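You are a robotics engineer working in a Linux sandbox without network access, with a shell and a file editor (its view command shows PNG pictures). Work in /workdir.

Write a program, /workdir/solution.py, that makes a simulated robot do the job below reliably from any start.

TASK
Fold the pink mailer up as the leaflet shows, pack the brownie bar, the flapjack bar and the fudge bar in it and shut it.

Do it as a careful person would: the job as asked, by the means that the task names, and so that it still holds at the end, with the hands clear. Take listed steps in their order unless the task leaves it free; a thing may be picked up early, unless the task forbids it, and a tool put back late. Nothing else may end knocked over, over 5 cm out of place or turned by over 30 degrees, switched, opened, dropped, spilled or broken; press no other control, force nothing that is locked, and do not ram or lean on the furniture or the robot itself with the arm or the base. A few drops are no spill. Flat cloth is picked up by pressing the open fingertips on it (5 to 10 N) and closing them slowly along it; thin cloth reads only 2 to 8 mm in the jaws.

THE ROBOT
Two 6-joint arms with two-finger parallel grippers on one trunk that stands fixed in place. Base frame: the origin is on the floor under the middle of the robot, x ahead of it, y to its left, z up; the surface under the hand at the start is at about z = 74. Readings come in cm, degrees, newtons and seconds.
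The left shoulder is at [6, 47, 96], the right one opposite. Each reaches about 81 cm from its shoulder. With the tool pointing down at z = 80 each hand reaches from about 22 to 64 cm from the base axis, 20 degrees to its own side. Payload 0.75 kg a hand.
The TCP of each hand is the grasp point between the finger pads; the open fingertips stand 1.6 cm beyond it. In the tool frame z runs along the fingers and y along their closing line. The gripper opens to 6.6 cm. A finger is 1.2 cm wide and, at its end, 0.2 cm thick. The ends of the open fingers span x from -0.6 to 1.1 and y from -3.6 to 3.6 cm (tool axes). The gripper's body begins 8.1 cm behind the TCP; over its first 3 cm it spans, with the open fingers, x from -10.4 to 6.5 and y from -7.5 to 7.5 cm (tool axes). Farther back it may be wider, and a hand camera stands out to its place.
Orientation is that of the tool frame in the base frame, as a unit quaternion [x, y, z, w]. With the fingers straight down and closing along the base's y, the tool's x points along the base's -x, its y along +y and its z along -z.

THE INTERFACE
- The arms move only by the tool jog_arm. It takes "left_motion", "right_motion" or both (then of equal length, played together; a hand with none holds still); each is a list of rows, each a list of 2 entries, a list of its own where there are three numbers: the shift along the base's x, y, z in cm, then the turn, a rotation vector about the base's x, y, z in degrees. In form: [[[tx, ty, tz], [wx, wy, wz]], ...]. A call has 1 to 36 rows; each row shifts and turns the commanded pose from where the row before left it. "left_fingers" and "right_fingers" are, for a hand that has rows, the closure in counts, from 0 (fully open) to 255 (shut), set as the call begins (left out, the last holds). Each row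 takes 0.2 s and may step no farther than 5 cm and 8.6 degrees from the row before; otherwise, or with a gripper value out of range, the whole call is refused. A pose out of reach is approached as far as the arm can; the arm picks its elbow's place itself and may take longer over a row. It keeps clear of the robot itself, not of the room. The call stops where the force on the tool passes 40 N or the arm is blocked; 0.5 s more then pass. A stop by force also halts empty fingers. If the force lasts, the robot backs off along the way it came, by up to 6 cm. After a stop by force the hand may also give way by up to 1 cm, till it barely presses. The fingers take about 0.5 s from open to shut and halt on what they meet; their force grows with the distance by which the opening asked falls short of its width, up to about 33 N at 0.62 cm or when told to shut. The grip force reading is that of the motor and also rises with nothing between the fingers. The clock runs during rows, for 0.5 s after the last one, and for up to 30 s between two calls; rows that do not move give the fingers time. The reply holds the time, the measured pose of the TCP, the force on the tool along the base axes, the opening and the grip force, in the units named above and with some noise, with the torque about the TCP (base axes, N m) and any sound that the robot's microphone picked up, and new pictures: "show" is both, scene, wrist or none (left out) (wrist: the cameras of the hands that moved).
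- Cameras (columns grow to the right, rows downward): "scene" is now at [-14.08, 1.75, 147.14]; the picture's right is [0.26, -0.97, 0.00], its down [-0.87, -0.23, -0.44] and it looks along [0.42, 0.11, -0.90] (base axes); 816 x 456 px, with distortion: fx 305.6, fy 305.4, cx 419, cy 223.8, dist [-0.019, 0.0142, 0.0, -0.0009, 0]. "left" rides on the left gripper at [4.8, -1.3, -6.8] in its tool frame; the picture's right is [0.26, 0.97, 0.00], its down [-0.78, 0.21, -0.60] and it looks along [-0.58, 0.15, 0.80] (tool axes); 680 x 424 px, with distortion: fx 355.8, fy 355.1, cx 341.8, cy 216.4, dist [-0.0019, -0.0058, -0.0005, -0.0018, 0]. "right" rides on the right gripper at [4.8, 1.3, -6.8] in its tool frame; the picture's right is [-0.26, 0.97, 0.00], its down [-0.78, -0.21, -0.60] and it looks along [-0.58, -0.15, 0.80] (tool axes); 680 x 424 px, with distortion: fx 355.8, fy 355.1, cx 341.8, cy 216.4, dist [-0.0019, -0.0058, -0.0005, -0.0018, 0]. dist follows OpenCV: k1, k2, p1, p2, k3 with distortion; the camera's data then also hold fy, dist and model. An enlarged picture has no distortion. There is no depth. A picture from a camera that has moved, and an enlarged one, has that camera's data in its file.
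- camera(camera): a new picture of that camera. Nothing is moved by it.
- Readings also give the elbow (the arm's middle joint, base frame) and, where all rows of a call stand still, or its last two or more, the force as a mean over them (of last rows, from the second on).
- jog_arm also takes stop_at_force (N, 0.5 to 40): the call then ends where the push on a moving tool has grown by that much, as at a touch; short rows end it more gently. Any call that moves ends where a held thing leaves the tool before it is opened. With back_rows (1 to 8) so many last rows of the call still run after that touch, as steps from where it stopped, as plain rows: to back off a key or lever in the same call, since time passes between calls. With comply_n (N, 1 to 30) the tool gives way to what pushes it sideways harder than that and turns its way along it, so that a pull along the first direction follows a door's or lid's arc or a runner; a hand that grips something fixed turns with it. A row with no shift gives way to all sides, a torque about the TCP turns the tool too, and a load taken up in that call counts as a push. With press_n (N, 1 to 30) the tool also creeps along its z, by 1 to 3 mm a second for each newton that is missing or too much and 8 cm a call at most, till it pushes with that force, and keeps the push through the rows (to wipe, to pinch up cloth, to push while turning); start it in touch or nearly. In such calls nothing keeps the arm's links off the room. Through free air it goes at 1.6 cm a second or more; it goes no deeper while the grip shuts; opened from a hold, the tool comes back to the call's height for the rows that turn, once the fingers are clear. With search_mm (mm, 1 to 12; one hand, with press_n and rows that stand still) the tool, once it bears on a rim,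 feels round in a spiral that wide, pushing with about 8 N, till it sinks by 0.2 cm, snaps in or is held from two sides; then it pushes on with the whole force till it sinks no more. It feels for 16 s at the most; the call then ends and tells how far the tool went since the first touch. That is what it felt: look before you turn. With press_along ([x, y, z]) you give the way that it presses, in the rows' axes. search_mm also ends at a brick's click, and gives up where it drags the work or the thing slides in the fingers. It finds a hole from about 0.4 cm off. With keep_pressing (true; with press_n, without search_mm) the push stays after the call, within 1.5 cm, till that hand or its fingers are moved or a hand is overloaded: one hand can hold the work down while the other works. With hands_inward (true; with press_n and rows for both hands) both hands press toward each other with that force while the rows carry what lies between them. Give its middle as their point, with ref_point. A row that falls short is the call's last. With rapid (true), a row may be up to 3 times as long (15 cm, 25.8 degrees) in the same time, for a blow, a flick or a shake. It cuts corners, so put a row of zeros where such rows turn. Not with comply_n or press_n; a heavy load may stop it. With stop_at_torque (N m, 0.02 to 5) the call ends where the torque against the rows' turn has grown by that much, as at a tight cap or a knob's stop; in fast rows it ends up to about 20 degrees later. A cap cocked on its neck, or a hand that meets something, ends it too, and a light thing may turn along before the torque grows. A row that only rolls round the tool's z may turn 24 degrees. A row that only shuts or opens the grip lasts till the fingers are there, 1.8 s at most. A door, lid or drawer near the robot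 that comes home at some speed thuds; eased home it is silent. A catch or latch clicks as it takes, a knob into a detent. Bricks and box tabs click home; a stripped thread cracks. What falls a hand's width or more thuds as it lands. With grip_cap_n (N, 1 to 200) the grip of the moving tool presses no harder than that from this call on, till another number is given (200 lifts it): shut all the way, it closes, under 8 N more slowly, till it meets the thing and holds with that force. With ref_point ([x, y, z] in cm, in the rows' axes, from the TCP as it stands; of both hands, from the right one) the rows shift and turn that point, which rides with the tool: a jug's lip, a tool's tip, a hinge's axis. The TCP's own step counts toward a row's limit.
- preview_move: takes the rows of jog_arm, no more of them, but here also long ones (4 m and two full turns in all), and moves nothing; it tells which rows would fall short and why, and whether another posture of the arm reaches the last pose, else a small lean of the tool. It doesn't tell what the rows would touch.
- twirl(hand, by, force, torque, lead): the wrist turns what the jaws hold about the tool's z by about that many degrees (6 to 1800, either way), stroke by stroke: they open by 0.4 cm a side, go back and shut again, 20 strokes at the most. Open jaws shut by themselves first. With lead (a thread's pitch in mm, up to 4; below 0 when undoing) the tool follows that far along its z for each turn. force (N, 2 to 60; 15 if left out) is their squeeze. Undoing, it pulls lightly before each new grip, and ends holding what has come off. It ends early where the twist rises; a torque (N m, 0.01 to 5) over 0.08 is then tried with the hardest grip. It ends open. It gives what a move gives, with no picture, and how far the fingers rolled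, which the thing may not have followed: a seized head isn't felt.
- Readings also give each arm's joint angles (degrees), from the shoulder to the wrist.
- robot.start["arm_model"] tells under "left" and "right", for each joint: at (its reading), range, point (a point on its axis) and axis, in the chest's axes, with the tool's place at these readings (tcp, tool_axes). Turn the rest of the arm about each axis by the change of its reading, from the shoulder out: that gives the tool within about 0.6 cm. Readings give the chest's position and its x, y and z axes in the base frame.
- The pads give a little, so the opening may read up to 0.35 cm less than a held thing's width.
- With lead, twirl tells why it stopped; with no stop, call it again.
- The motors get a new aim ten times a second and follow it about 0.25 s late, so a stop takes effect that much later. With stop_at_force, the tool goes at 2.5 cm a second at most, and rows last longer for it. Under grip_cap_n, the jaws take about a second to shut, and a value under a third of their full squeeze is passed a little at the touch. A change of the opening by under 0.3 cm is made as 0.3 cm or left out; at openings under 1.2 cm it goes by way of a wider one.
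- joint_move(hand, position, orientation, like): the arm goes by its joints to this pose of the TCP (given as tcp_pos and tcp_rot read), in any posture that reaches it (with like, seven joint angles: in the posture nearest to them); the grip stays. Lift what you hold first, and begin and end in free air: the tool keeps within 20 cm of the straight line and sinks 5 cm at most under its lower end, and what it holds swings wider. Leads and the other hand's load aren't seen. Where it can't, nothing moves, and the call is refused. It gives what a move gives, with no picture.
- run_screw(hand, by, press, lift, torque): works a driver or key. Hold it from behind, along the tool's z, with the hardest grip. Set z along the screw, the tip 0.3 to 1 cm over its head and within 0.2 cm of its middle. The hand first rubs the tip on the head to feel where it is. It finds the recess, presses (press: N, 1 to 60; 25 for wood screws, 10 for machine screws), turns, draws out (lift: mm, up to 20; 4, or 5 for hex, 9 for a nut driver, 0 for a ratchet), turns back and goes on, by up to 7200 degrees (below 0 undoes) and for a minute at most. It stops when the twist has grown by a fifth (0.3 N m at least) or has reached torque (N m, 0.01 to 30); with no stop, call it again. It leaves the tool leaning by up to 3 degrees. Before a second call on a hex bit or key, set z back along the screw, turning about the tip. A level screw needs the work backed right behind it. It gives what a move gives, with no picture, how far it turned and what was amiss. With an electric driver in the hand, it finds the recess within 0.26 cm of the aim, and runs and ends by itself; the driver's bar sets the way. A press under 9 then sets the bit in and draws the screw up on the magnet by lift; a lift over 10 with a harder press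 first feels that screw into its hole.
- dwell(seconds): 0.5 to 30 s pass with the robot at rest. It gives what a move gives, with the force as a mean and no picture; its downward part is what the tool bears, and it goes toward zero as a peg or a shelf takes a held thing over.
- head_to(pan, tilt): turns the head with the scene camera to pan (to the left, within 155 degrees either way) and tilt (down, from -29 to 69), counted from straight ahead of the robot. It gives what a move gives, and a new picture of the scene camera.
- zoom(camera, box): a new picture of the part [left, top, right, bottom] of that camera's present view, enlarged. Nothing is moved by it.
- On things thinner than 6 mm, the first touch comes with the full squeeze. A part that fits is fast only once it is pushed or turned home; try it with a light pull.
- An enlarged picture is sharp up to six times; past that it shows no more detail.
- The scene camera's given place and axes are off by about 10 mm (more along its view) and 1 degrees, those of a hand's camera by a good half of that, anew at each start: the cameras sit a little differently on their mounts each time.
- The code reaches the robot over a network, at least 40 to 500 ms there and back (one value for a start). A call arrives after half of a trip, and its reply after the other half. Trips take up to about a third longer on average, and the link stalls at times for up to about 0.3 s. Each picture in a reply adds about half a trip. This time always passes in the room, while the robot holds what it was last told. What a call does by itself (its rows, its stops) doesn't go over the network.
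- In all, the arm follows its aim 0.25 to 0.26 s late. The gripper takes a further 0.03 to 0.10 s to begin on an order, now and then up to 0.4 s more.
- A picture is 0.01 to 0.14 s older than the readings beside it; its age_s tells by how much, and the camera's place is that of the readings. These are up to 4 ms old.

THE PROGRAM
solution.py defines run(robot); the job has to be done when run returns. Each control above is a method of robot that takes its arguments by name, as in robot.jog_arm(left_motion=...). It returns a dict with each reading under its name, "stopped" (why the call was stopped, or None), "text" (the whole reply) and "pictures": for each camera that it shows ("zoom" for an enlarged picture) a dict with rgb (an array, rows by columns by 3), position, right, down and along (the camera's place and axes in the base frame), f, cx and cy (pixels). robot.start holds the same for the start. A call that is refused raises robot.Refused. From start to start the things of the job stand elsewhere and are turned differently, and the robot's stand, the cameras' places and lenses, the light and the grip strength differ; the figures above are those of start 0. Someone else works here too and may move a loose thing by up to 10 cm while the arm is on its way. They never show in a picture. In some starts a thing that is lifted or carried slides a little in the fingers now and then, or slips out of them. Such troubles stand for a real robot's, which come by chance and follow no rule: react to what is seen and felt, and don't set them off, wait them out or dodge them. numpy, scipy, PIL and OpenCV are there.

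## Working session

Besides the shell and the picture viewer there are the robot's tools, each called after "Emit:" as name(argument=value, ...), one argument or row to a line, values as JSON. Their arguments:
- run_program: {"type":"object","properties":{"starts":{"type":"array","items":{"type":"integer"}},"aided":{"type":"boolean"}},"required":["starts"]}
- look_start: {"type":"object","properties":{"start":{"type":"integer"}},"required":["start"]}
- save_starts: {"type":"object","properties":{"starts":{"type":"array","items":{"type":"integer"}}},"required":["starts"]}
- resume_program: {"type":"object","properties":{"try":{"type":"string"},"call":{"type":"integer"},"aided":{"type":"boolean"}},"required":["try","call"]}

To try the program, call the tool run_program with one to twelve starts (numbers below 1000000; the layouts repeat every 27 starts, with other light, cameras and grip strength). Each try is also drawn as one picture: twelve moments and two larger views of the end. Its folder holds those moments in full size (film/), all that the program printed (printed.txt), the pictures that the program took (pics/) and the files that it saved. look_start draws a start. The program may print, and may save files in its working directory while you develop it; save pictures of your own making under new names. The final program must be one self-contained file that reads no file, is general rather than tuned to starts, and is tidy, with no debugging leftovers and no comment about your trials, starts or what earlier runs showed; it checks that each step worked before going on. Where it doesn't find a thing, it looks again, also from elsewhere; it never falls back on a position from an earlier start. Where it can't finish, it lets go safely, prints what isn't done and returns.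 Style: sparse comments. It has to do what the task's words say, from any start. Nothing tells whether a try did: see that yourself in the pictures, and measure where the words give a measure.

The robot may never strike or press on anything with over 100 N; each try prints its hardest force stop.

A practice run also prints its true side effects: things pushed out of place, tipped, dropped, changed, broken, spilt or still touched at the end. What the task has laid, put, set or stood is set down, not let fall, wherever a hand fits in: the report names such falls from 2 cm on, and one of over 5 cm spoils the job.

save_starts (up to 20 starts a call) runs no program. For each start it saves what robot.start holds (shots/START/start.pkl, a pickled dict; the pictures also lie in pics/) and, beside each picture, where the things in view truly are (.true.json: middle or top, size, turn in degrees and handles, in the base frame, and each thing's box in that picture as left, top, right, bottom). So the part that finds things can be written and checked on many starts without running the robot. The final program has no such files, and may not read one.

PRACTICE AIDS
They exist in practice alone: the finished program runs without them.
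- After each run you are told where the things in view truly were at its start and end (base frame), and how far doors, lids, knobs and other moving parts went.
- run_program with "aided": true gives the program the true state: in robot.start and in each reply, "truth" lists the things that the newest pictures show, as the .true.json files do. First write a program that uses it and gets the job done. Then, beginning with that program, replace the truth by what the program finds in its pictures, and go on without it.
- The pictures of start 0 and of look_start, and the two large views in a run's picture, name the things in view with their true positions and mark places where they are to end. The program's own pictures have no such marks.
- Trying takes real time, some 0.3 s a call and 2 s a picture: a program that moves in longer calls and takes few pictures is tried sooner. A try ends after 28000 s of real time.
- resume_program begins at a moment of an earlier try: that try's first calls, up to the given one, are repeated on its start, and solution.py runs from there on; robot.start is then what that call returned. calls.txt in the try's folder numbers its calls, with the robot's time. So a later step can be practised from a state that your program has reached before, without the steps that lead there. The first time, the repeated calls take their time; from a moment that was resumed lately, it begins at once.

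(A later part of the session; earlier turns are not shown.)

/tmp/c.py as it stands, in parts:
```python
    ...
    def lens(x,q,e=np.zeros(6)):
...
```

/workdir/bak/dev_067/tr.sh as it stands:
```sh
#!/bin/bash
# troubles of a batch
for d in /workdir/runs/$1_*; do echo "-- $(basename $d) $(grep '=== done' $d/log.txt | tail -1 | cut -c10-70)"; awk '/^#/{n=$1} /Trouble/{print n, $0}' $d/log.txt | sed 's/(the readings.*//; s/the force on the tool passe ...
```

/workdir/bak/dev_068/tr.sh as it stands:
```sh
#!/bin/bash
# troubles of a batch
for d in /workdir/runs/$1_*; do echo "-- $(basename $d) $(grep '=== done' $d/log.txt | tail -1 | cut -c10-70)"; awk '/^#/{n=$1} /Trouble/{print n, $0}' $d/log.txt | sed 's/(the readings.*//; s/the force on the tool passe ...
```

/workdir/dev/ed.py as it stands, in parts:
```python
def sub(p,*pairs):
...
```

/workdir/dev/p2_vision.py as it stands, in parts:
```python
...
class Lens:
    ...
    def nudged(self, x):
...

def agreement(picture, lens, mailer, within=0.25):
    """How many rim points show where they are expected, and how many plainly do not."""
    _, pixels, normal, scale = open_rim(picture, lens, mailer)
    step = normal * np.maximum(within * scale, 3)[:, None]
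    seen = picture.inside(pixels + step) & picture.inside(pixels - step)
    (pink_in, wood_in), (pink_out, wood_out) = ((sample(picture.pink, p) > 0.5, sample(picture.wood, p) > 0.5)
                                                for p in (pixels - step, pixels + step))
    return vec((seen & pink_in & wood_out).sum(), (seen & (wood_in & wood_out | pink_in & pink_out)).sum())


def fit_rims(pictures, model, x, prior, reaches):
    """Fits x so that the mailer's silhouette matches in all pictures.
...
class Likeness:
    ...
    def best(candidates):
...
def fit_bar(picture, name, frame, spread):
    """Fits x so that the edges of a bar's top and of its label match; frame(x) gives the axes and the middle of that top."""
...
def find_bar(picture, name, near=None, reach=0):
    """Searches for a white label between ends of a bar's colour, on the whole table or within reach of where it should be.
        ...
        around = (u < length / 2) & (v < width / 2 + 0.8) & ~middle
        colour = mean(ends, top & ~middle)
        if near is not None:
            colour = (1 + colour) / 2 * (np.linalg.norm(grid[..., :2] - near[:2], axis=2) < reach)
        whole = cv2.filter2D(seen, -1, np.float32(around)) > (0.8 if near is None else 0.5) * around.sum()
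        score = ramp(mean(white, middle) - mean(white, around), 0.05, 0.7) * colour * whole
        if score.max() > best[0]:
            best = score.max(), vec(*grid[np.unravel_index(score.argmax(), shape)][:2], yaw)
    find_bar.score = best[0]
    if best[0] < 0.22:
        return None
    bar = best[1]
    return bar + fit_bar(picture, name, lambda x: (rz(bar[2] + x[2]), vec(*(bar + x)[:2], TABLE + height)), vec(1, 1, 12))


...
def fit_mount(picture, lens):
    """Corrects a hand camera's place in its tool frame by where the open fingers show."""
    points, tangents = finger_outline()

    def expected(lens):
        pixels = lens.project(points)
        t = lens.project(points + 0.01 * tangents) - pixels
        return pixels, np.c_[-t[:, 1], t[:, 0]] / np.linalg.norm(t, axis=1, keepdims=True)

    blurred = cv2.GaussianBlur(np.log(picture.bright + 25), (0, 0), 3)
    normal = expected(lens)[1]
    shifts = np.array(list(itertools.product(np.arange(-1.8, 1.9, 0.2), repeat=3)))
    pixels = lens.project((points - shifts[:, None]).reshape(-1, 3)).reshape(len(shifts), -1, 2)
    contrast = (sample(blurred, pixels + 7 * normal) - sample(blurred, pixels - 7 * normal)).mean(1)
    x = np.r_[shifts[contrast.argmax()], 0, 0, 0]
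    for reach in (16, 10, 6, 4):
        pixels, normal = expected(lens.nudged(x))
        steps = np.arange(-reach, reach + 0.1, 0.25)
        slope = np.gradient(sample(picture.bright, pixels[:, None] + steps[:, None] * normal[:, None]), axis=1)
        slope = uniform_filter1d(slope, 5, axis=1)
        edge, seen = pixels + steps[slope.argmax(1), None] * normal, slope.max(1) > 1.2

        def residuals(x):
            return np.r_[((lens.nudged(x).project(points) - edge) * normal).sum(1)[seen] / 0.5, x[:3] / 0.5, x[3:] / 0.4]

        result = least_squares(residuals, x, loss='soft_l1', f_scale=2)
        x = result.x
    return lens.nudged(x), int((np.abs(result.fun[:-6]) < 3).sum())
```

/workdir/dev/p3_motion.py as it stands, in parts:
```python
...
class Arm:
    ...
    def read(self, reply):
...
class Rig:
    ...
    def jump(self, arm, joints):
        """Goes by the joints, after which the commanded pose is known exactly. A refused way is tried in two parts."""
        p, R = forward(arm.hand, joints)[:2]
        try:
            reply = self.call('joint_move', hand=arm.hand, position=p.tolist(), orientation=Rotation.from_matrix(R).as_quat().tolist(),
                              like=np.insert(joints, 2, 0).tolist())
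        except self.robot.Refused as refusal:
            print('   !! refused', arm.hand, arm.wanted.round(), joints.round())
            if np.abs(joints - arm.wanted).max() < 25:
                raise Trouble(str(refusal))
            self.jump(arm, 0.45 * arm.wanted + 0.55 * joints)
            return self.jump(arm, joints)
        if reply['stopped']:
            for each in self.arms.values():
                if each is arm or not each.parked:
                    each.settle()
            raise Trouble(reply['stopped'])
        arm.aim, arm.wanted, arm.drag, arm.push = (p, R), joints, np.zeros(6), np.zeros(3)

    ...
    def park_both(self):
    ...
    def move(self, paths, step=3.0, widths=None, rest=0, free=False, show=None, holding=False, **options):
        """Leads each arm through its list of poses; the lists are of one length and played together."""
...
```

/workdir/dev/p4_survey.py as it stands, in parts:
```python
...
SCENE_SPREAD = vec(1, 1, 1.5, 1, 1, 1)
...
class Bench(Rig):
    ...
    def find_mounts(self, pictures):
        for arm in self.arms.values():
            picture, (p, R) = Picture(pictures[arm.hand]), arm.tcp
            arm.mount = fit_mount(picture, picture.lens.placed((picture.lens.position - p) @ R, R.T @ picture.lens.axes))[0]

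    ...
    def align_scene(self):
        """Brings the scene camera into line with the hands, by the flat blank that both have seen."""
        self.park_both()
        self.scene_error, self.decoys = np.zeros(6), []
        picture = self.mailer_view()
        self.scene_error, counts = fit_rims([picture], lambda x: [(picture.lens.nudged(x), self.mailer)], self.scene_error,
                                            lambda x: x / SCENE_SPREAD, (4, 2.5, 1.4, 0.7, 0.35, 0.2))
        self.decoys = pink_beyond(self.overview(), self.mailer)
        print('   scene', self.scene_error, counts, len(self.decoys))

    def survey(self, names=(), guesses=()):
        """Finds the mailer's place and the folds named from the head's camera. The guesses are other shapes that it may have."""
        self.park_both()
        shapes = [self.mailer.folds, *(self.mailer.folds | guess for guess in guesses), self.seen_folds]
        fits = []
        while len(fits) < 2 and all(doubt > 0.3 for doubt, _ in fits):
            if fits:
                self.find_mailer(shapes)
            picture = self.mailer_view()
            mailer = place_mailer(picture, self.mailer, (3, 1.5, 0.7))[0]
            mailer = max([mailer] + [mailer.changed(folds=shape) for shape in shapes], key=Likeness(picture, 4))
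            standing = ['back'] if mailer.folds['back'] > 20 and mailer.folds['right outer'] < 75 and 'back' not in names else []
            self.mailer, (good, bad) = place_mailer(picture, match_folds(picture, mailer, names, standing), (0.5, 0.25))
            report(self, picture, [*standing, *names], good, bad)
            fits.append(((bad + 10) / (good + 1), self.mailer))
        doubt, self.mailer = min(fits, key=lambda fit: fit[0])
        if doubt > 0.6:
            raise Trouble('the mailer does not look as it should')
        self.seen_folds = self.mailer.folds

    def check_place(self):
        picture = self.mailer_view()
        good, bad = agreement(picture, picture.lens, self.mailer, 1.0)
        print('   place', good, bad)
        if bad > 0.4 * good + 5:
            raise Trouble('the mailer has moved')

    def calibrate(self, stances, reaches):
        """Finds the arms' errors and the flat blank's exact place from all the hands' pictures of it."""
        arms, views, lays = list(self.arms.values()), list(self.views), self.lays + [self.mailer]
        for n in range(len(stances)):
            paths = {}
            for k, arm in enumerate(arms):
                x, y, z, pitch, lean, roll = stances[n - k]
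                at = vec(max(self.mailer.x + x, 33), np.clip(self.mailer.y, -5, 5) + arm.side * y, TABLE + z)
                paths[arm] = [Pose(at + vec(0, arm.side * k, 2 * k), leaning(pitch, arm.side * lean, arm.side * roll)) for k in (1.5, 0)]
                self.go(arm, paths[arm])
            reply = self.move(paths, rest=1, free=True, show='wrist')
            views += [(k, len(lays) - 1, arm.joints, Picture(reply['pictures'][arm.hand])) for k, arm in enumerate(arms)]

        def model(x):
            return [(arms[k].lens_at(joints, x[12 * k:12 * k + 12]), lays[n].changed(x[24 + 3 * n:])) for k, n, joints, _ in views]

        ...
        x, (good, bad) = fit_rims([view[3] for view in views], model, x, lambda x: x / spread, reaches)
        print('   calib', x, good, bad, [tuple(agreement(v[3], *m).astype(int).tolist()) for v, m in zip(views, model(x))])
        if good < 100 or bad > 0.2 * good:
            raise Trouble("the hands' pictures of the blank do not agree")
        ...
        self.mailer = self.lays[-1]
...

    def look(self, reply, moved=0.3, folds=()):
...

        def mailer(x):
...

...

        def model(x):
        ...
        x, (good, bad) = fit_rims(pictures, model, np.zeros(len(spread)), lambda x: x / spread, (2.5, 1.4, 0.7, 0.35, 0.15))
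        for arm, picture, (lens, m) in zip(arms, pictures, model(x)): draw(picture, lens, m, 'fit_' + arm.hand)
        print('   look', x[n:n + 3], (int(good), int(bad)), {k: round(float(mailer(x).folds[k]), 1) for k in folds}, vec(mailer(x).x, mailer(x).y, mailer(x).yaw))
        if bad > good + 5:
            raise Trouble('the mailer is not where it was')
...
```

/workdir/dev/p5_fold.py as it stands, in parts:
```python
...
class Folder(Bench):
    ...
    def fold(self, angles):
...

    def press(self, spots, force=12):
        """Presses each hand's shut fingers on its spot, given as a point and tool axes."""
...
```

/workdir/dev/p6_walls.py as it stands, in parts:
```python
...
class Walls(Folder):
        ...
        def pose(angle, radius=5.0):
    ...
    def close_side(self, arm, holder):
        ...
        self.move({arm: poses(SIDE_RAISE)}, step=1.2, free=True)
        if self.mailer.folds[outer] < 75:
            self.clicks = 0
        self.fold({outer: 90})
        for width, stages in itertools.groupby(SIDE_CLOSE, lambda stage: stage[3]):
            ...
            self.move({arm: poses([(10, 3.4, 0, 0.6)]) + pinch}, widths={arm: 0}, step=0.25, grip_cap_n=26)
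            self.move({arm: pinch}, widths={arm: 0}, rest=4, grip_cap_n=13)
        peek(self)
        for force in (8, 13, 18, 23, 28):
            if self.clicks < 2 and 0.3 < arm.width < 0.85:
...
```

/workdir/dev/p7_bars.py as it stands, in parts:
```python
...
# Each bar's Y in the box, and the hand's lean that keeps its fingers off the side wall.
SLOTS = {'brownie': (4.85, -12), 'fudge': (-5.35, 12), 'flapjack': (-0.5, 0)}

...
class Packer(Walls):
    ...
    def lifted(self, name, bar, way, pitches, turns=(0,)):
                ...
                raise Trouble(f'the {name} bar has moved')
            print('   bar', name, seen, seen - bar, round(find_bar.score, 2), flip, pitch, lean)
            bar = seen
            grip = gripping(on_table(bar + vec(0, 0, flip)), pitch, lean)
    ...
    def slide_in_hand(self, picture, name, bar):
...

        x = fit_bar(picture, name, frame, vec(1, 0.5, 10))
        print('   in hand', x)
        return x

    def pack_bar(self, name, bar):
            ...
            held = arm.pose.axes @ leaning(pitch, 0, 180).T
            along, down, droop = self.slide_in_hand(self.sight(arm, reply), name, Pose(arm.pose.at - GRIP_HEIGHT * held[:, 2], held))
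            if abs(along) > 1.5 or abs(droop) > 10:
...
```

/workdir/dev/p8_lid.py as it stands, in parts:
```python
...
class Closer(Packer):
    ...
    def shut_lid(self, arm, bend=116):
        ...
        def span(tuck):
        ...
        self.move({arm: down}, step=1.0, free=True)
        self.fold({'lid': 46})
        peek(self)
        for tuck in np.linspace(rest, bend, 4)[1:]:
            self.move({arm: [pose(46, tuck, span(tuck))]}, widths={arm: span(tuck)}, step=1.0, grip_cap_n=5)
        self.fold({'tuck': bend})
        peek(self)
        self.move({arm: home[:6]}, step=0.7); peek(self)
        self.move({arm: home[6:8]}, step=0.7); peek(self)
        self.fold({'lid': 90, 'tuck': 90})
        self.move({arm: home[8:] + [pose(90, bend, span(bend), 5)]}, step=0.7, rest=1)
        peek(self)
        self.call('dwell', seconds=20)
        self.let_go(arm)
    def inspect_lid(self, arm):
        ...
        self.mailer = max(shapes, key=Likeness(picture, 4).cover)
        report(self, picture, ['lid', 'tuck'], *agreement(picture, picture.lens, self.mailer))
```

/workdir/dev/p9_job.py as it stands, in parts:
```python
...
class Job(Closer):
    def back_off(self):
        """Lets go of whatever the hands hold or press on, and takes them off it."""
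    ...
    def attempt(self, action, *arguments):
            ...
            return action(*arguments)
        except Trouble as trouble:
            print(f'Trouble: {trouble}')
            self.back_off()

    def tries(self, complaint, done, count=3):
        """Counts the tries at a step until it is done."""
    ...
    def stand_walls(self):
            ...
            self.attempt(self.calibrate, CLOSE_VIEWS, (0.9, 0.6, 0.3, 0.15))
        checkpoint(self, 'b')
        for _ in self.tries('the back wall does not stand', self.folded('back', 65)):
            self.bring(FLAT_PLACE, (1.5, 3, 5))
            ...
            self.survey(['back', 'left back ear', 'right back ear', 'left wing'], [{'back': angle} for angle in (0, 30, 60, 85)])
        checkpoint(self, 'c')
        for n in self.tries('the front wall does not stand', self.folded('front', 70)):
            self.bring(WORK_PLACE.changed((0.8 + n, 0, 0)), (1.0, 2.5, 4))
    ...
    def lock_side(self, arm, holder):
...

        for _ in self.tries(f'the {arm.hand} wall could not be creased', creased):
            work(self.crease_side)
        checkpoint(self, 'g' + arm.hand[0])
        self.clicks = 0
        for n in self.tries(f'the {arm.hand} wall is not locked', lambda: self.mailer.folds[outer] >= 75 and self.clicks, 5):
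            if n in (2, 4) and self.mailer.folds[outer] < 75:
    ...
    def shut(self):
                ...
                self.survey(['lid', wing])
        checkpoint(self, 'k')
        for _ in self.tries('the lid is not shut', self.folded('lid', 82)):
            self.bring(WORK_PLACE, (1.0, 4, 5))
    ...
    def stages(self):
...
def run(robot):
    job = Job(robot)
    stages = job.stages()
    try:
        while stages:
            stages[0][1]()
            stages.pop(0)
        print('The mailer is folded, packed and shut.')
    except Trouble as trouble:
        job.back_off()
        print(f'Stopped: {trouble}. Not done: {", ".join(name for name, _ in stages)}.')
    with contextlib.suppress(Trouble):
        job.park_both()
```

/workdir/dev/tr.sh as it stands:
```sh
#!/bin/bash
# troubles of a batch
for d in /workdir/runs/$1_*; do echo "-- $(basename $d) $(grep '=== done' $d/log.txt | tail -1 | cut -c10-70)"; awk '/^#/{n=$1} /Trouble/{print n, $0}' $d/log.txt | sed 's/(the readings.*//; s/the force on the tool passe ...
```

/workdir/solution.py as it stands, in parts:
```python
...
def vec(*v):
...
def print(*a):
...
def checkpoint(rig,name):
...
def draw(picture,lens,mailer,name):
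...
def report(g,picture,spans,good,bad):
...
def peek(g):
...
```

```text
truly, parts that move: pink mailer left back ear turns from 90 (shut) to 0 (open) degrees: 0 at the start, -30.6 to 172 on the way, 89.5 at the end; pink mailer left outer wall turns from 90 (shut) to 0 (open) degrees: -0 at the start, -1.5 to 90.4 on the way, 89.6 at the end; pink mailer left wall top turns from 90 (shut) to 0 (open) degrees: -0 at the start, -0.5 to 102.6 on the way, 87.1 at the end; pink mailer left lid wing turns from 90 (shut) to 0 (open) degrees: 0 at the start, -13.2 to 172 on the way, 97.7 at the end; pink mailer left inner wall turns from 90 (shut) to 0 (open) degrees: -0 at the start, -0 to 107.5 on the way, 93.1 at the end; pink mailer back wall turns from 90 (shut) to 0 (open) degrees: 0 at the start, 0 to 147.8 on the way, 91 at the end; pink mailer lid turns from 90 (shut) to 0 (open) degrees: -0 at the start, -1.3 to 90.3 on the way, 90.3 at the end; pink mailer right inner wall turns from 90 (shut) to 0 (open) degrees: -0 at the start, -0 to 99.3 on the way, 92.6 at the end
ALL DONE

start 58: the program ran to its end; ended at 1169 s after 508 calls; force stops 0; side effects: none; picture: runs/068_start58/film.png
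truly, at the start (base frame, cm): pink mailer middle [25.2, 0.2, 74.1], turned -95.0 degrees; brownie bar middle [33.1, 34.6, 74.9], turned 55.0 degrees; pink mailer inside top [25.6, 0.2, 74.2], turned -95.0 degrees; flapjack bar middle [35.8, -26.6, 74.8], turned 179.0 degrees; fudge bar middle [47.6, -18.9, 75.0], turned 137.0 degrees; pink mailer left back ear middle [35.4, 11.4, 74.1], turned to 0.0 degrees (shut 90.0, open 0.0); pink mailer left outer wall middle [26.4, 13.0, 74.1], turned to -0.0 degrees (shut 90.0, open 0.0); pink mailer left wall top middle [26.7, 16.4, 74.1], turned to 0.0 degrees (shut 90.0, open 0.0); pink mailer left inner wall middle [27.0, 19.8, 74.1], turned to 0.0 degrees (shut 90.0, open 0.0); pink mailer left lid wing middle [44.8, 9.6, 74.1], turned to 0.0 degrees (shut 90.0, open 0.0); pink mailer back wall middle [34.4, -0.6, 74.1], turned to -0.0 degrees (shut 90.0, open 0.0); pink mailer right back ear middle [33.2, -12.6, 74.1], turned to 0.0 degrees (shut 90.0, open 0.0); pink mailer right wall top middle [23.7, -15.9, 74.1], turned to 0.0 degrees (shut 90.0, open 0.0); pink mailer right outer wall middle [24.0, -12.5, 74.1], turned to 0.0 degrees (shut 90.0, open 0.0); pink mailer right inner wall middle [23.4, -19.3, 74.1], turned to 0.0 degrees (shut 90.0, open 0.0); pink mailer lid middle [43.6, -1.5, 74.1], turned to -0.0 degrees (shut 90.0, open 0.0)
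truly, at the end (base frame, cm): pink mailer middle [41.1, 1.1, 74.1], turned -90.0 degrees; pink mailer left wall top middle [41.1, 10.5, 80.5], turned to 88.2 degrees (shut 90.0, open 0.0); pink mailer left front ear middle [37.7, 10.5, 77.2], turned to 89.5 degrees (shut 90.0, open 0.0); pink mailer left outer wall middle [41.1, 10.7, 77.3], turned to 89.6 degrees (shut 90.0, open 0.0); pink mailer left inner wall middle [41.1, 10.2, 77.4], turned to 92.1 degrees (shut 90.0, open 0.0); pink mailer left lid wing middle [40.9, 9.4, 78.1], turned to 101.4 degrees (shut 90.0, open 0.0); pink mailer lid middle [41.1, 1.1, 80.4], turned to 89.5 degrees (shut 90.0, open 0.0); pink mailer right wall top middle [41.1, -8.3, 80.5], turned to 87.5 degrees (shut 90.0, open 0.0)
truly, parts that move: pink mailer left back ear turns from 90 (shut) to 0 (open) degrees: 0 at the start, -26 to 172 on the way, 89.5 at the end; pink mailer left outer wall turns from 90 (shut) to 0 (open) degrees: -0 at the start, -0.9 to 90.4 on the way, 89.6 at the end; pink mailer left wall top turns from 90 (shut) to 0 (open) degrees: 0 at the start, -3.4 to 101.9 on the way, 88.2 at the end; pink mailer left inner wall turns from 90 (shut) to 0 (open) degrees: 0 at the start, 0 to 107.9 on the way, 92.1 at the end; pink mailer left lid wing turns from 90 (shut) to 0 (open) degrees: 0 at the start, 0 to 172 on the way, 101.4 at the end; pink mailer back wall turns from 90 (shut) to 0 (open) degrees: -0 at the start, -0 to 146.6 on the way, 91.1 at the end; pink mailer right back ear turns from 90 (shut) to 0 (open) degrees: 0 at the start, -19.8 to 172 on the way, 89.6 at the end; pink mailer right wall top turns from 90 (shut) to 0 (open) degrees: 0 at the start, -0.3 to 102.9 on the way, 87.5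 at the end
ALL DONE

start 65: the program ran to its end; ended at 1179 s after 513 calls; force stops 0; side effects: none; picture: runs/068_start65/film.png
truly, at the start (base frame, cm): pink mailer middle [36.3, -4.7, 74.1], turned -111.0 degrees; brownie bar middle [36.4, 24.7, 74.9], turned -60.0 degrees; pink mailer inside top [36.7, -4.8, 74.2], turned -111.0 degrees; flapjack bar middle [29.1, -39.4, 74.8], turned -120.0 degrees; fudge bar middle [48.6, -40.4, 74.8], turned 114.0 degrees; pink mailer left front ear middle [32.1, 9.9, 74.1], turned to -0.0 degrees (shut 90.0, open 0.0); pink mailer left outer wall middle [40.9, 7.3, 74.1], turned to 0.0 degrees (shut 90.0, open 0.0); pink mailer left wall top middle [42.2, 10.5, 74.1], turned to 0.0 degrees (shut 90.0, open 0.0); pink mailer left inner wall middle [43.4, 13.6, 74.1], turned to 0.0 degrees (shut 90.0, open 0.0); pink mailer front wall middle [27.6, -1.3, 74.1], turned to 0.0 degrees (shut 90.0, open 0.0); pink mailer left back ear middle [49.2, 3.3, 74.1], turned to 0.0 degrees (shut 90.0, open 0.0); pink mailer back wall middle [45.0, -8.0, 74.1], turned to -0.0 degrees (shut 90.0, open 0.0); pink mailer right inner wall middle [29.2, -22.9, 74.1], turned to 0.0 degrees (shut 90.0, open 0.0); pink mailer right back ear middle [40.4, -19.2, 74.1], turned to 0.0 degrees (shut 90.0, open 0.0); pink mailer right lid wing middle [49.6, -21.8, 74.1], turned to 0.0 degrees (shut 90.0, open 0.0); pink mailer right wall top middle [30.4, -19.8, 74.1], turned to 0.0 degrees (shut 90.0, open 0.0)
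truly, at the end (base frame, cm): pink mailer middle [41.4, 0.3, 74.1], turned -88.0 degrees; pink mailer left wall top middle [41.1, 9.6, 80.5], turned to 87.7 degrees (shut 90.0, open 0.0); pink mailer left front ear middle [37.7, 9.5, 77.2], turned to 89.6 degrees (shut 90.0, open 0.0); pink mailer left outer wall middle [41.1, 9.8, 77.3], turned to 89.6 degrees (shut 90.0, open 0.0); pink mailer left inner wall middle [41.1, 9.4, 77.4], turned to 92.5 degrees (shut 90.0, open 0.0); pink mailer left lid wing middle [41.1, 8.7, 77.9], turned to 97.9 degrees (shut 90.0, open 0.0); pink mailer lid middle [41.4, 0.3, 80.3], turned to 91.0 degrees (shut 90.0, open 0.0); pink mailer front wall middle [35.3, 0.1, 77.3], turned to 89.3 degrees (shut 90.0, open 0.0); pink mailer tuck flap middle [35.5, 0.1, 77.2], turned to 88.6 degrees (shut 90.0, open 0.0); pink mailer right wall top middle [41.7, -9.1, 80.5], turned to 88.7 degrees (shut 90.0, open 0.0)
truly, parts that move: pink mailer left front ear turns from 90 (shut) to 0 (open) degrees: -0 at the start, -27.5 to 172 on the way, 89.6 at the end; pink mailer left outer wall turns from 90 (shut) to 0 (open) degrees: 0 at the start, -1.6 to 90.5 on the way, 89.6 at the end; pink mailer left wall top turns from 90 (shut) to 0 (open) degrees: 0 at the start, -0.4 to 102.6 on the way, 87.7 at the end; pink mailer left inner wall turns from 90 (shut) to 0 (open) degrees: 0 at the start, 0 to 108.1 on the way, 92.5 at the end; pink mailer front wall turns from 90 (shut) to 0 (open) degrees: 0 at the start, 0 to 152.9 on the way, 89.3 at the end; pink mailer left back ear turns from 90 (shut) to 0 (open) degrees: 0 at the start, -28.6 to 172 on the way, 89.5 at the end; pink mailer back wall turns from 90 (shut) to 0 (open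) degrees: -0 at the start, -0 to 146.2 on the way, 91 at the end; pink mailer right inner wall turns from 90 (shut) to 0 (open) degrees: 0 at the start, 0 to 107.5 on the way, 91.5 at the end
ALL DONE
```

```bash
cd /workdir; dev/tr.sh 068 6; dev/py dev/sides.py 068 | cut -c1-170; cat runs/068_start54/printed.txt | tail -5
```

```text
-- 068_start51 shutting the lid sim 1286 real 357 cpu 7
      1 #25 Trouble: the brownie bar has moved
-- 068_start54 shutting the lid sim 1173 real 330 cpu 6
      1 #440 Trouble: the flapjack bar has moved
-- 068_start56 shutting the lid sim 1186 real 340 cpu 6
      1 #375 Trouble: the brownie bar has moved
-- 068_start58 shutting the lid sim 1167 real 321 cpu 6
-- 068_start59 shutting the lid sim 1147 real 330 cpu 7
-- 068_start62 shutting the lid sim 1228 real 333 cpu 6
-- 068_start64 shutting the lid sim 1156 real 321 cpu 6
-- 068_start65 shutting the lid sim 1177 real 325 cpu 7
-- 068_start66 shutting the lid sim 1155 real 300 cpu 6
      1 #26 Trouble: the fudge bar has moved
-- 068_start67 shutting the lid sim 1390 real 324 cpu 6
      1 #413 Trouble: stopped in row 3 (right hand): the held thing left the tool; the commanded pose is now the measu
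-- 068_start70 shutting the lid sim 1249 real 331 cpu 6
      1 #53 Trouble: the flapjack bar has moved
-- 068_start73 shutting the lid sim 1210 real 346 cpu 6
start51 l 1.06/17z2.8F7 1.04/16z2.8F6 0.53/32z2.8F10 0.57/14z2.8F10 0.61/12z2.5F19 CLICKCLICK 0.59/12z2.5F-7 |
start51 r 1.16/19z2.9F9 1.16/14z2.9F5 0.53/29z2.9F11 0.57/14z2.9F11 0.61/13z2.6F19 CLICKCLICK 0.59/12z2.6F-6 |
start54 l 1.19/17z2.8F9 1.19/16z2.8F5 0.54/33z2.8F11 0.58/15z2.8F10 0.61/13z2.5F18 CLICKCLICK 0.58/12z2.5F-8 |
start54 r 1.26/22z3.1F7 1.26/13z3.1F4 0.54/25z3.2F11 0.58/14z3.2F10 0.61/12z2.8F17 CLICKCLICK 0.58/12z2.8F-8 |
start56 l 1.41/17z2.7F8 1.41/14z2.7F6 0.55/23z2.8F12 0.57/14z2.8F11 0.61/13z2.4F18 CLICKCLICK 0.59/12z2.4F-7 |
start56 r | 1.45/15z2.9F6 1.45/14z2.9F5 0.55/24z3.0F12 0.57/15z3.0F11 0.61/14z2.7F20 CLICKCLICK 0.59/14z2.7F-6 |
start58 l 1.29/16z3.0F10 1.29/16z3.0F8 0.53/28z3.1F12 0.56/15z3.1F14 0.59/13z2.4F15 CLICKCLICK 0.59/12z2.3F-6 |
start58 r 1.39/16z3.1F10 1.39/14z3.1F7 0.53/28z3.3F12 0.56/15z3.2F11 0.59/12z2.5F14 CLICKCLICK 0.59/12z2.5F-6 |
start59 l 1.40/18z2.9F8 1.40/13z2.9F8 0.54/27z3.0F14 0.56/14z3.0F14 0.60/12z2.5F17 CLICKCLICK 0.60/11z2.6F-7 |
start59 r 1.06/10z2.7F8 0.96/14z2.7F7 0.52/30z2.7F8 0.56/15z2.7F8 0.60/15z2.6F20 CLICKCLICK 0.58/14z2.6F-6 |
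start62 l 1.04/12z2.8F11 1.03/13z2.8F7 0.53/31z2.8F12 0.58/15z2.8F12 0.60/12z2.4F19 CLICKCLICK 0.58/12z2.4F-6 |
start62 r 1.12/13z2.8F9 1.10/12z2.8F7 0.54/31z2.9F12 0.58/14z2.9F11 0.59/15z2.7F22 CLICKCLICK 0.58/15z2.7F-9 |
start64 l 1.22/20z3.0F10 1.22/13z3.0F8 0.53/33z3.0F14 0.57/15z3.0F12 0.60/12z2.3F15 CLICKCLICK 0.58/12z2.3F-7 |
start64 r 1.30/32z3.1F11 1.33/14z3.1F6 0.53/33z3.1F14 0.57/14z3.1F13 0.60/13z2.3F16 CLICKCLICK 0.58/12z2.3F-6 |
start65 l | | 1.18/18z3.0F10 1.22/13z3.0F7 0.53/25z3.0F10 0.57/14z2.9F8 0.61/12z2.5F17 CLICKCLICK 0.61/12z2.7F-7 |
start65 r 1.25/20z3.0F10 1.25/14z3.0F7 0.53/32z3.1F11 0.57/14z3.1F11 0.61/13z2.6F16 CLICKCLICK 0.57/12z2.6F-4 |
start66 l | | 1.22/16z2.9F11 1.22/14z2.9F9 0.55/19z2.9F14 0.59/14z2.9F12 0.59/14z2.5F20 CLICKCLICK 0.59/13z2.5F-6 |
start66 r 0.96/0z2.4F-1 0.96/0z2.4F3 0.96/0z2.4F4 0.55/15z2.4F-0 0.59/15z2.3F18 0.55/15z2.3F20 CLICKCLICK 0.55/15z2.3F-6 |
start67 l 1.10/10z2.7F9 1.02/13z2.7F7 0.54/27z2.7F10 0.58/14z2.7F9 0.61/12z2.4F19 CLICKCLICK 0.58/12z2.4F-6 |
start67 r 1.02/8z2.9F7 0.90/13z2.9F3 0.66/5z2.8F8 0.58/14z2.8F7 0.61/14z2.6F20 CLICKCLICK 0.58/14z2.6F-9 |
start70 l 1.32/20z3.0F10 1.35/14z3.0F6 0.53/33z3.1F13 0.57/14z3.1F13 0.60/13z2.5F18 CLICKCLICK 0.57/12z2.6F-6 |
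start70 r 1.10/13z2.8F7 1.10/13z2.8F8 0.53/33z2.8F9 0.57/14z2.8F9 0.60/12z2.4F17 CLICKCLICK 0.57/12z2.5F-6 |
start73 l 1.24/15z2.7F8 1.22/15z2.7F9 0.54/29z2.7F12 0.57/13z2.8F11 0.59/13z2.5F19 CLICKCLICK 0.57/13z2.5F-8 |
start73 r 1.35/28z3.2F4 1.35/15z3.2F5 0.57/25z3.3F10 0.59/13z3.3F9 0.62/14z3.1F19 CLICKCLICK 0.59/12z3.0F-9 |
ALL DONE
```

View /workdir/runs/068_start70/film.png

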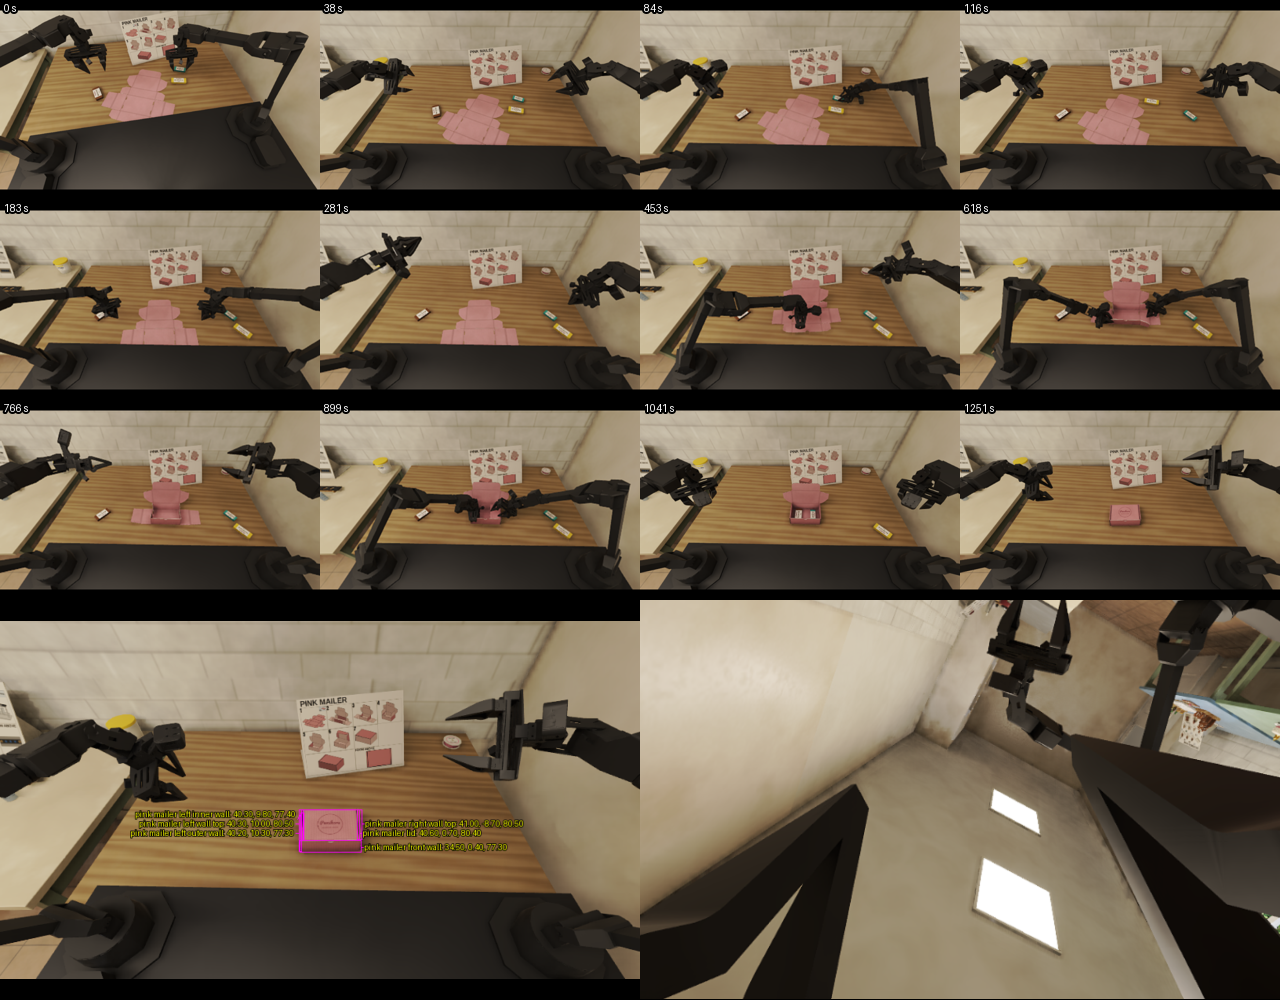

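```bash
cd /workdir; cat > /tmp/a.py <<'E'
from ed import sub
sub('p2_vision.py',"    find_bar.score = best[0]\n","",
"    return lens.nudged(x), int((np.abs(result.fun[:-6]) < 3).sum())","    return lens.nudged(x)",
"""        result = least_squares(residuals, x, loss='soft_l1', f_scale=2)
        x = result.x
""","""        x = least_squares(residuals, x, loss='soft_l1', f_scale=2).x
""",
"def agreement(picture, lens, mailer, within=0.25):","def agreement(picture, lens, mailer, tolerance=0.25):",
"np.maximum(within * scale, 3)","np.maximum(tolerance * scale, 3)")
sub('p3_motion.py',"            print('   !! refused', arm.hand, arm.wanted.round(), joints.round())\n","")
sub('p4_survey.py',"R.T @ picture.lens.axes))[0]","R.T @ picture.lens.axes))",
"""        self.scene_error, counts = fit_rims([picture], lambda x: [(picture.lens.nudged(x), self.mailer)], self.scene_error,
                                            lambda x: x / SCENE_SPREAD, (4, 2.5, 1.4, 0.7, 0.35, 0.2))
""","""        self.scene_error = fit_rims([picture], lambda x: [(picture.lens.nudged(x), self.mailer)], self.scene_error,
                                    lambda x: x / SCENE_SPREAD, (4, 2.5, 1.4, 0.7, 0.35, 0.2))[0]
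""",
"        print('   scene', self.scene_error, counts, len(self.decoys))\n","",
"            report(self, picture, [*standing, *names], good, bad)\n","",
"        print('   place', good, bad)\n","",
"        print('   calib', x, good, bad, [tuple(agreement(v[3], *m).astype(int).tolist()) for v, m in zip(views, model(x))])\n","",
"        for arm, picture, (lens, m) in zip(arms, pictures, model(x)): draw(picture, lens, m, 'fit_' + arm.hand)\n","",
"        print('   look', x[n:n + 3], (int(good), int(bad)), {k: round(float(mailer(x).folds[k]), 1) for k in folds}, vec(mailer(x).x, mailer(x).y, mailer(x).yaw))\n","")
sub('p5_fold.py',"def press(self, spots, force=12):","def press(self, spots, force):")
sub('p6_walls.py',"        peek(self)\n","",
"widths={arm: 0}, rest=4, grip_cap_n=13)","widths={arm: 0}, rest=6, grip_cap_n=13)")
sub('p7_bars.py',"            print('   bar', name, seen, seen - bar, round(find_bar.score, 2), flip, pitch, lean)\n","",
"""        x = fit_bar(picture, name, frame, vec(1, 0.5, 10))
        print('   in hand', x)
        return x
""","""        return fit_bar(picture, name, frame, vec(1, 0.5, 10))
""",
"along, down, droop =","along, _, droop =",
"'fudge': (-5.35, 12), 'flapjack': (-0.5, 0)}","'flapjack': (-5.1, 12), 'fudge': (-0.25, 0)}")
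sub('p8_lid.py',"""        self.fold({'lid': 46})
        peek(self)
""","""        self.fold({'lid': 46})
""","""        self.fold({'tuck': bend})
        peek(self)
        self.move({arm: home[:6]}, step=0.7); peek(self)
        self.move({arm: home[6:8]}, step=0.7); peek(self)
        self.fold({'lid': 90, 'tuck': 90})
        self.move({arm: home[8:] + [pose(90, bend, span(bend), 5)]}, step=0.7, rest=1)
        peek(self)
""","""        self.fold({'tuck': bend})
        self.move({arm: home[:1] * 3 + home[1:8]}, step=0.7)
        self.fold({'lid': 90, 'tuck': 90})
        self.move({arm: home[8:] + [pose(90, bend, span(bend), 5)]}, step=0.7, rest=1)
""","        report(self, picture, ['lid', 'tuck'], *agreement(picture, picture.lens, self.mailer))\n","")
sub('p9_job.py',"        checkpoint(self, 'b')\n","","        checkpoint(self, 'c')\n","","        checkpoint(self, 'k')\n","",
"""        checkpoint(self, 'g' + arm.hand[0])
        self.clicks = 0
""","",
"""        for _ in self.tries(f'the {arm.hand} wall could not be creased', creased):""",
"""        if self.mailer.folds[outer] < 75:
            self.clicks = 0
        for _ in self.tries(f'the {arm.hand} wall could not be creased', creased):""",
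"""        except Trouble as trouble:
            print(f'Trouble: {trouble}')
            self.back_off()
""","""        except (Trouble, self.robot.Refused) as trouble:
            print(f'Backing off: {trouble}')
            self.back_off()
""",
"""    stages = job.stages()
    try:
        while stages:
            stages[0][1]()
            stages.pop(0)
        print('The mailer is folded, packed and shut.')
    except Trouble as trouble:
        job.back_off()
        print(f'Stopped: {trouble}. Not done: {", ".join(name for name, _ in stages)}.')
    with contextlib.suppress(Trouble):
        job.park_both()""","""    to_do, setbacks = job.stages(), 0
    while to_do and setbacks < 3:
        try:
            to_do[0][1]()
            to_do.pop(0)
        except (Trouble, robot.Refused) as trouble:
            print(f'Setback in {to_do[0][0]}: {trouble}')
            job.back_off()
            setbacks += 1
    with contextlib.suppress(Trouble):
        job.park_both()
    print('Not done: ' + ', '.join(name for name, _ in to_do) if to_do else 'The mailer is folded, packed and shut.')""")
E
dev/py /tmp/a.py; dev/build.sh; grep -n "print\|peek\|report\|checkpoint\|draw(" solution.py; awk 'length>135{print FILENAME": "FNR": "length}' dev/p*.py; python3 - <<'E'
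import ast,collections,re
src=open('/workdir/solution.py').read(); t=ast.parse(src)
names=collections.Counter(re.findall(r'\w+',src))
for n in ast.walk(t):
    if isinstance(n,(ast.FunctionDef,ast.ClassDef)) and names[n.name]<2: print('unused',n.name)
    if isinstance(n,ast.Name) and isinstance(n.ctx,ast.Store) and names[n.id]<2: print('unused',n.id)
    if isinstance(n,ast.FunctionDef):
        st={x.id for x in ast.walk(n) if isinstance(x,ast.Name) and isinstance(x.ctx,ast.Store)}|{a.arg for a in n.args.args}
        ld={x.id for x in ast.walk(n) if isinstance(x,ast.Name) and isinstance(x.ctx,ast.Load)}
        if st-ld-{'_','self'}: print(n.name,st-ld-{'_','self'})
E
python3 -m pyflakes --version; python3 -m pycodestyle --version
```

```text
1025:    def withdraw(self, *arms, by=6.0, **options):
1130:        self.withdraw(arm, by=12, step=1.5)
1212:        self.withdraw(left, by=9)
1234:        self.withdraw(left)
1254:        self.withdraw(arm, by=8)
1283:        self.withdraw(arm)
1317:        self.withdraw(arm, by=9)
1441:        return self.in_slot(self.sight(arm, self.withdraw(arm, by=3, widths={arm: OPEN}, show='wrist')), name)
1469:        self.withdraw(arm, by=9, step=1.5)
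1482:        self.withdraw(arm, by=8)
1573:            print(f'Backing off: {trouble}')
1740:            print(f'Setback in {to_do[0][0]}: {trouble}')
1745:    print('Not done: ' + ', '.join(name for name, _ in to_do) if to_do else 'The mailer is folded, packed and shut.')
dev/p2_vision.py: 62: 146
dev/p2_vision.py: 241: 136
dev/p2_vision.py: 248: 146
dev/p2_vision.py: 255: 146
dev/p3_motion.py: 226: 137
dev/p4_survey.py: 47: 136
dev/p4_survey.py: 50: 142
dev/p4_survey.py: 105: 137
dev/p5_fold.py: 10: 137
dev/p5_fold.py: 17: 147
dev/p6_walls.py: 15: 136
dev/p6_walls.py: 47: 138
dev/p7_bars.py: 102: 146
dev/p9_job.py: 193: 138
unused run
unused JOINT_RANGE
unused __call__
backed_off {'y'}
python3.13: No module named pyflakes
python3.13: No module named pycodestyle
```

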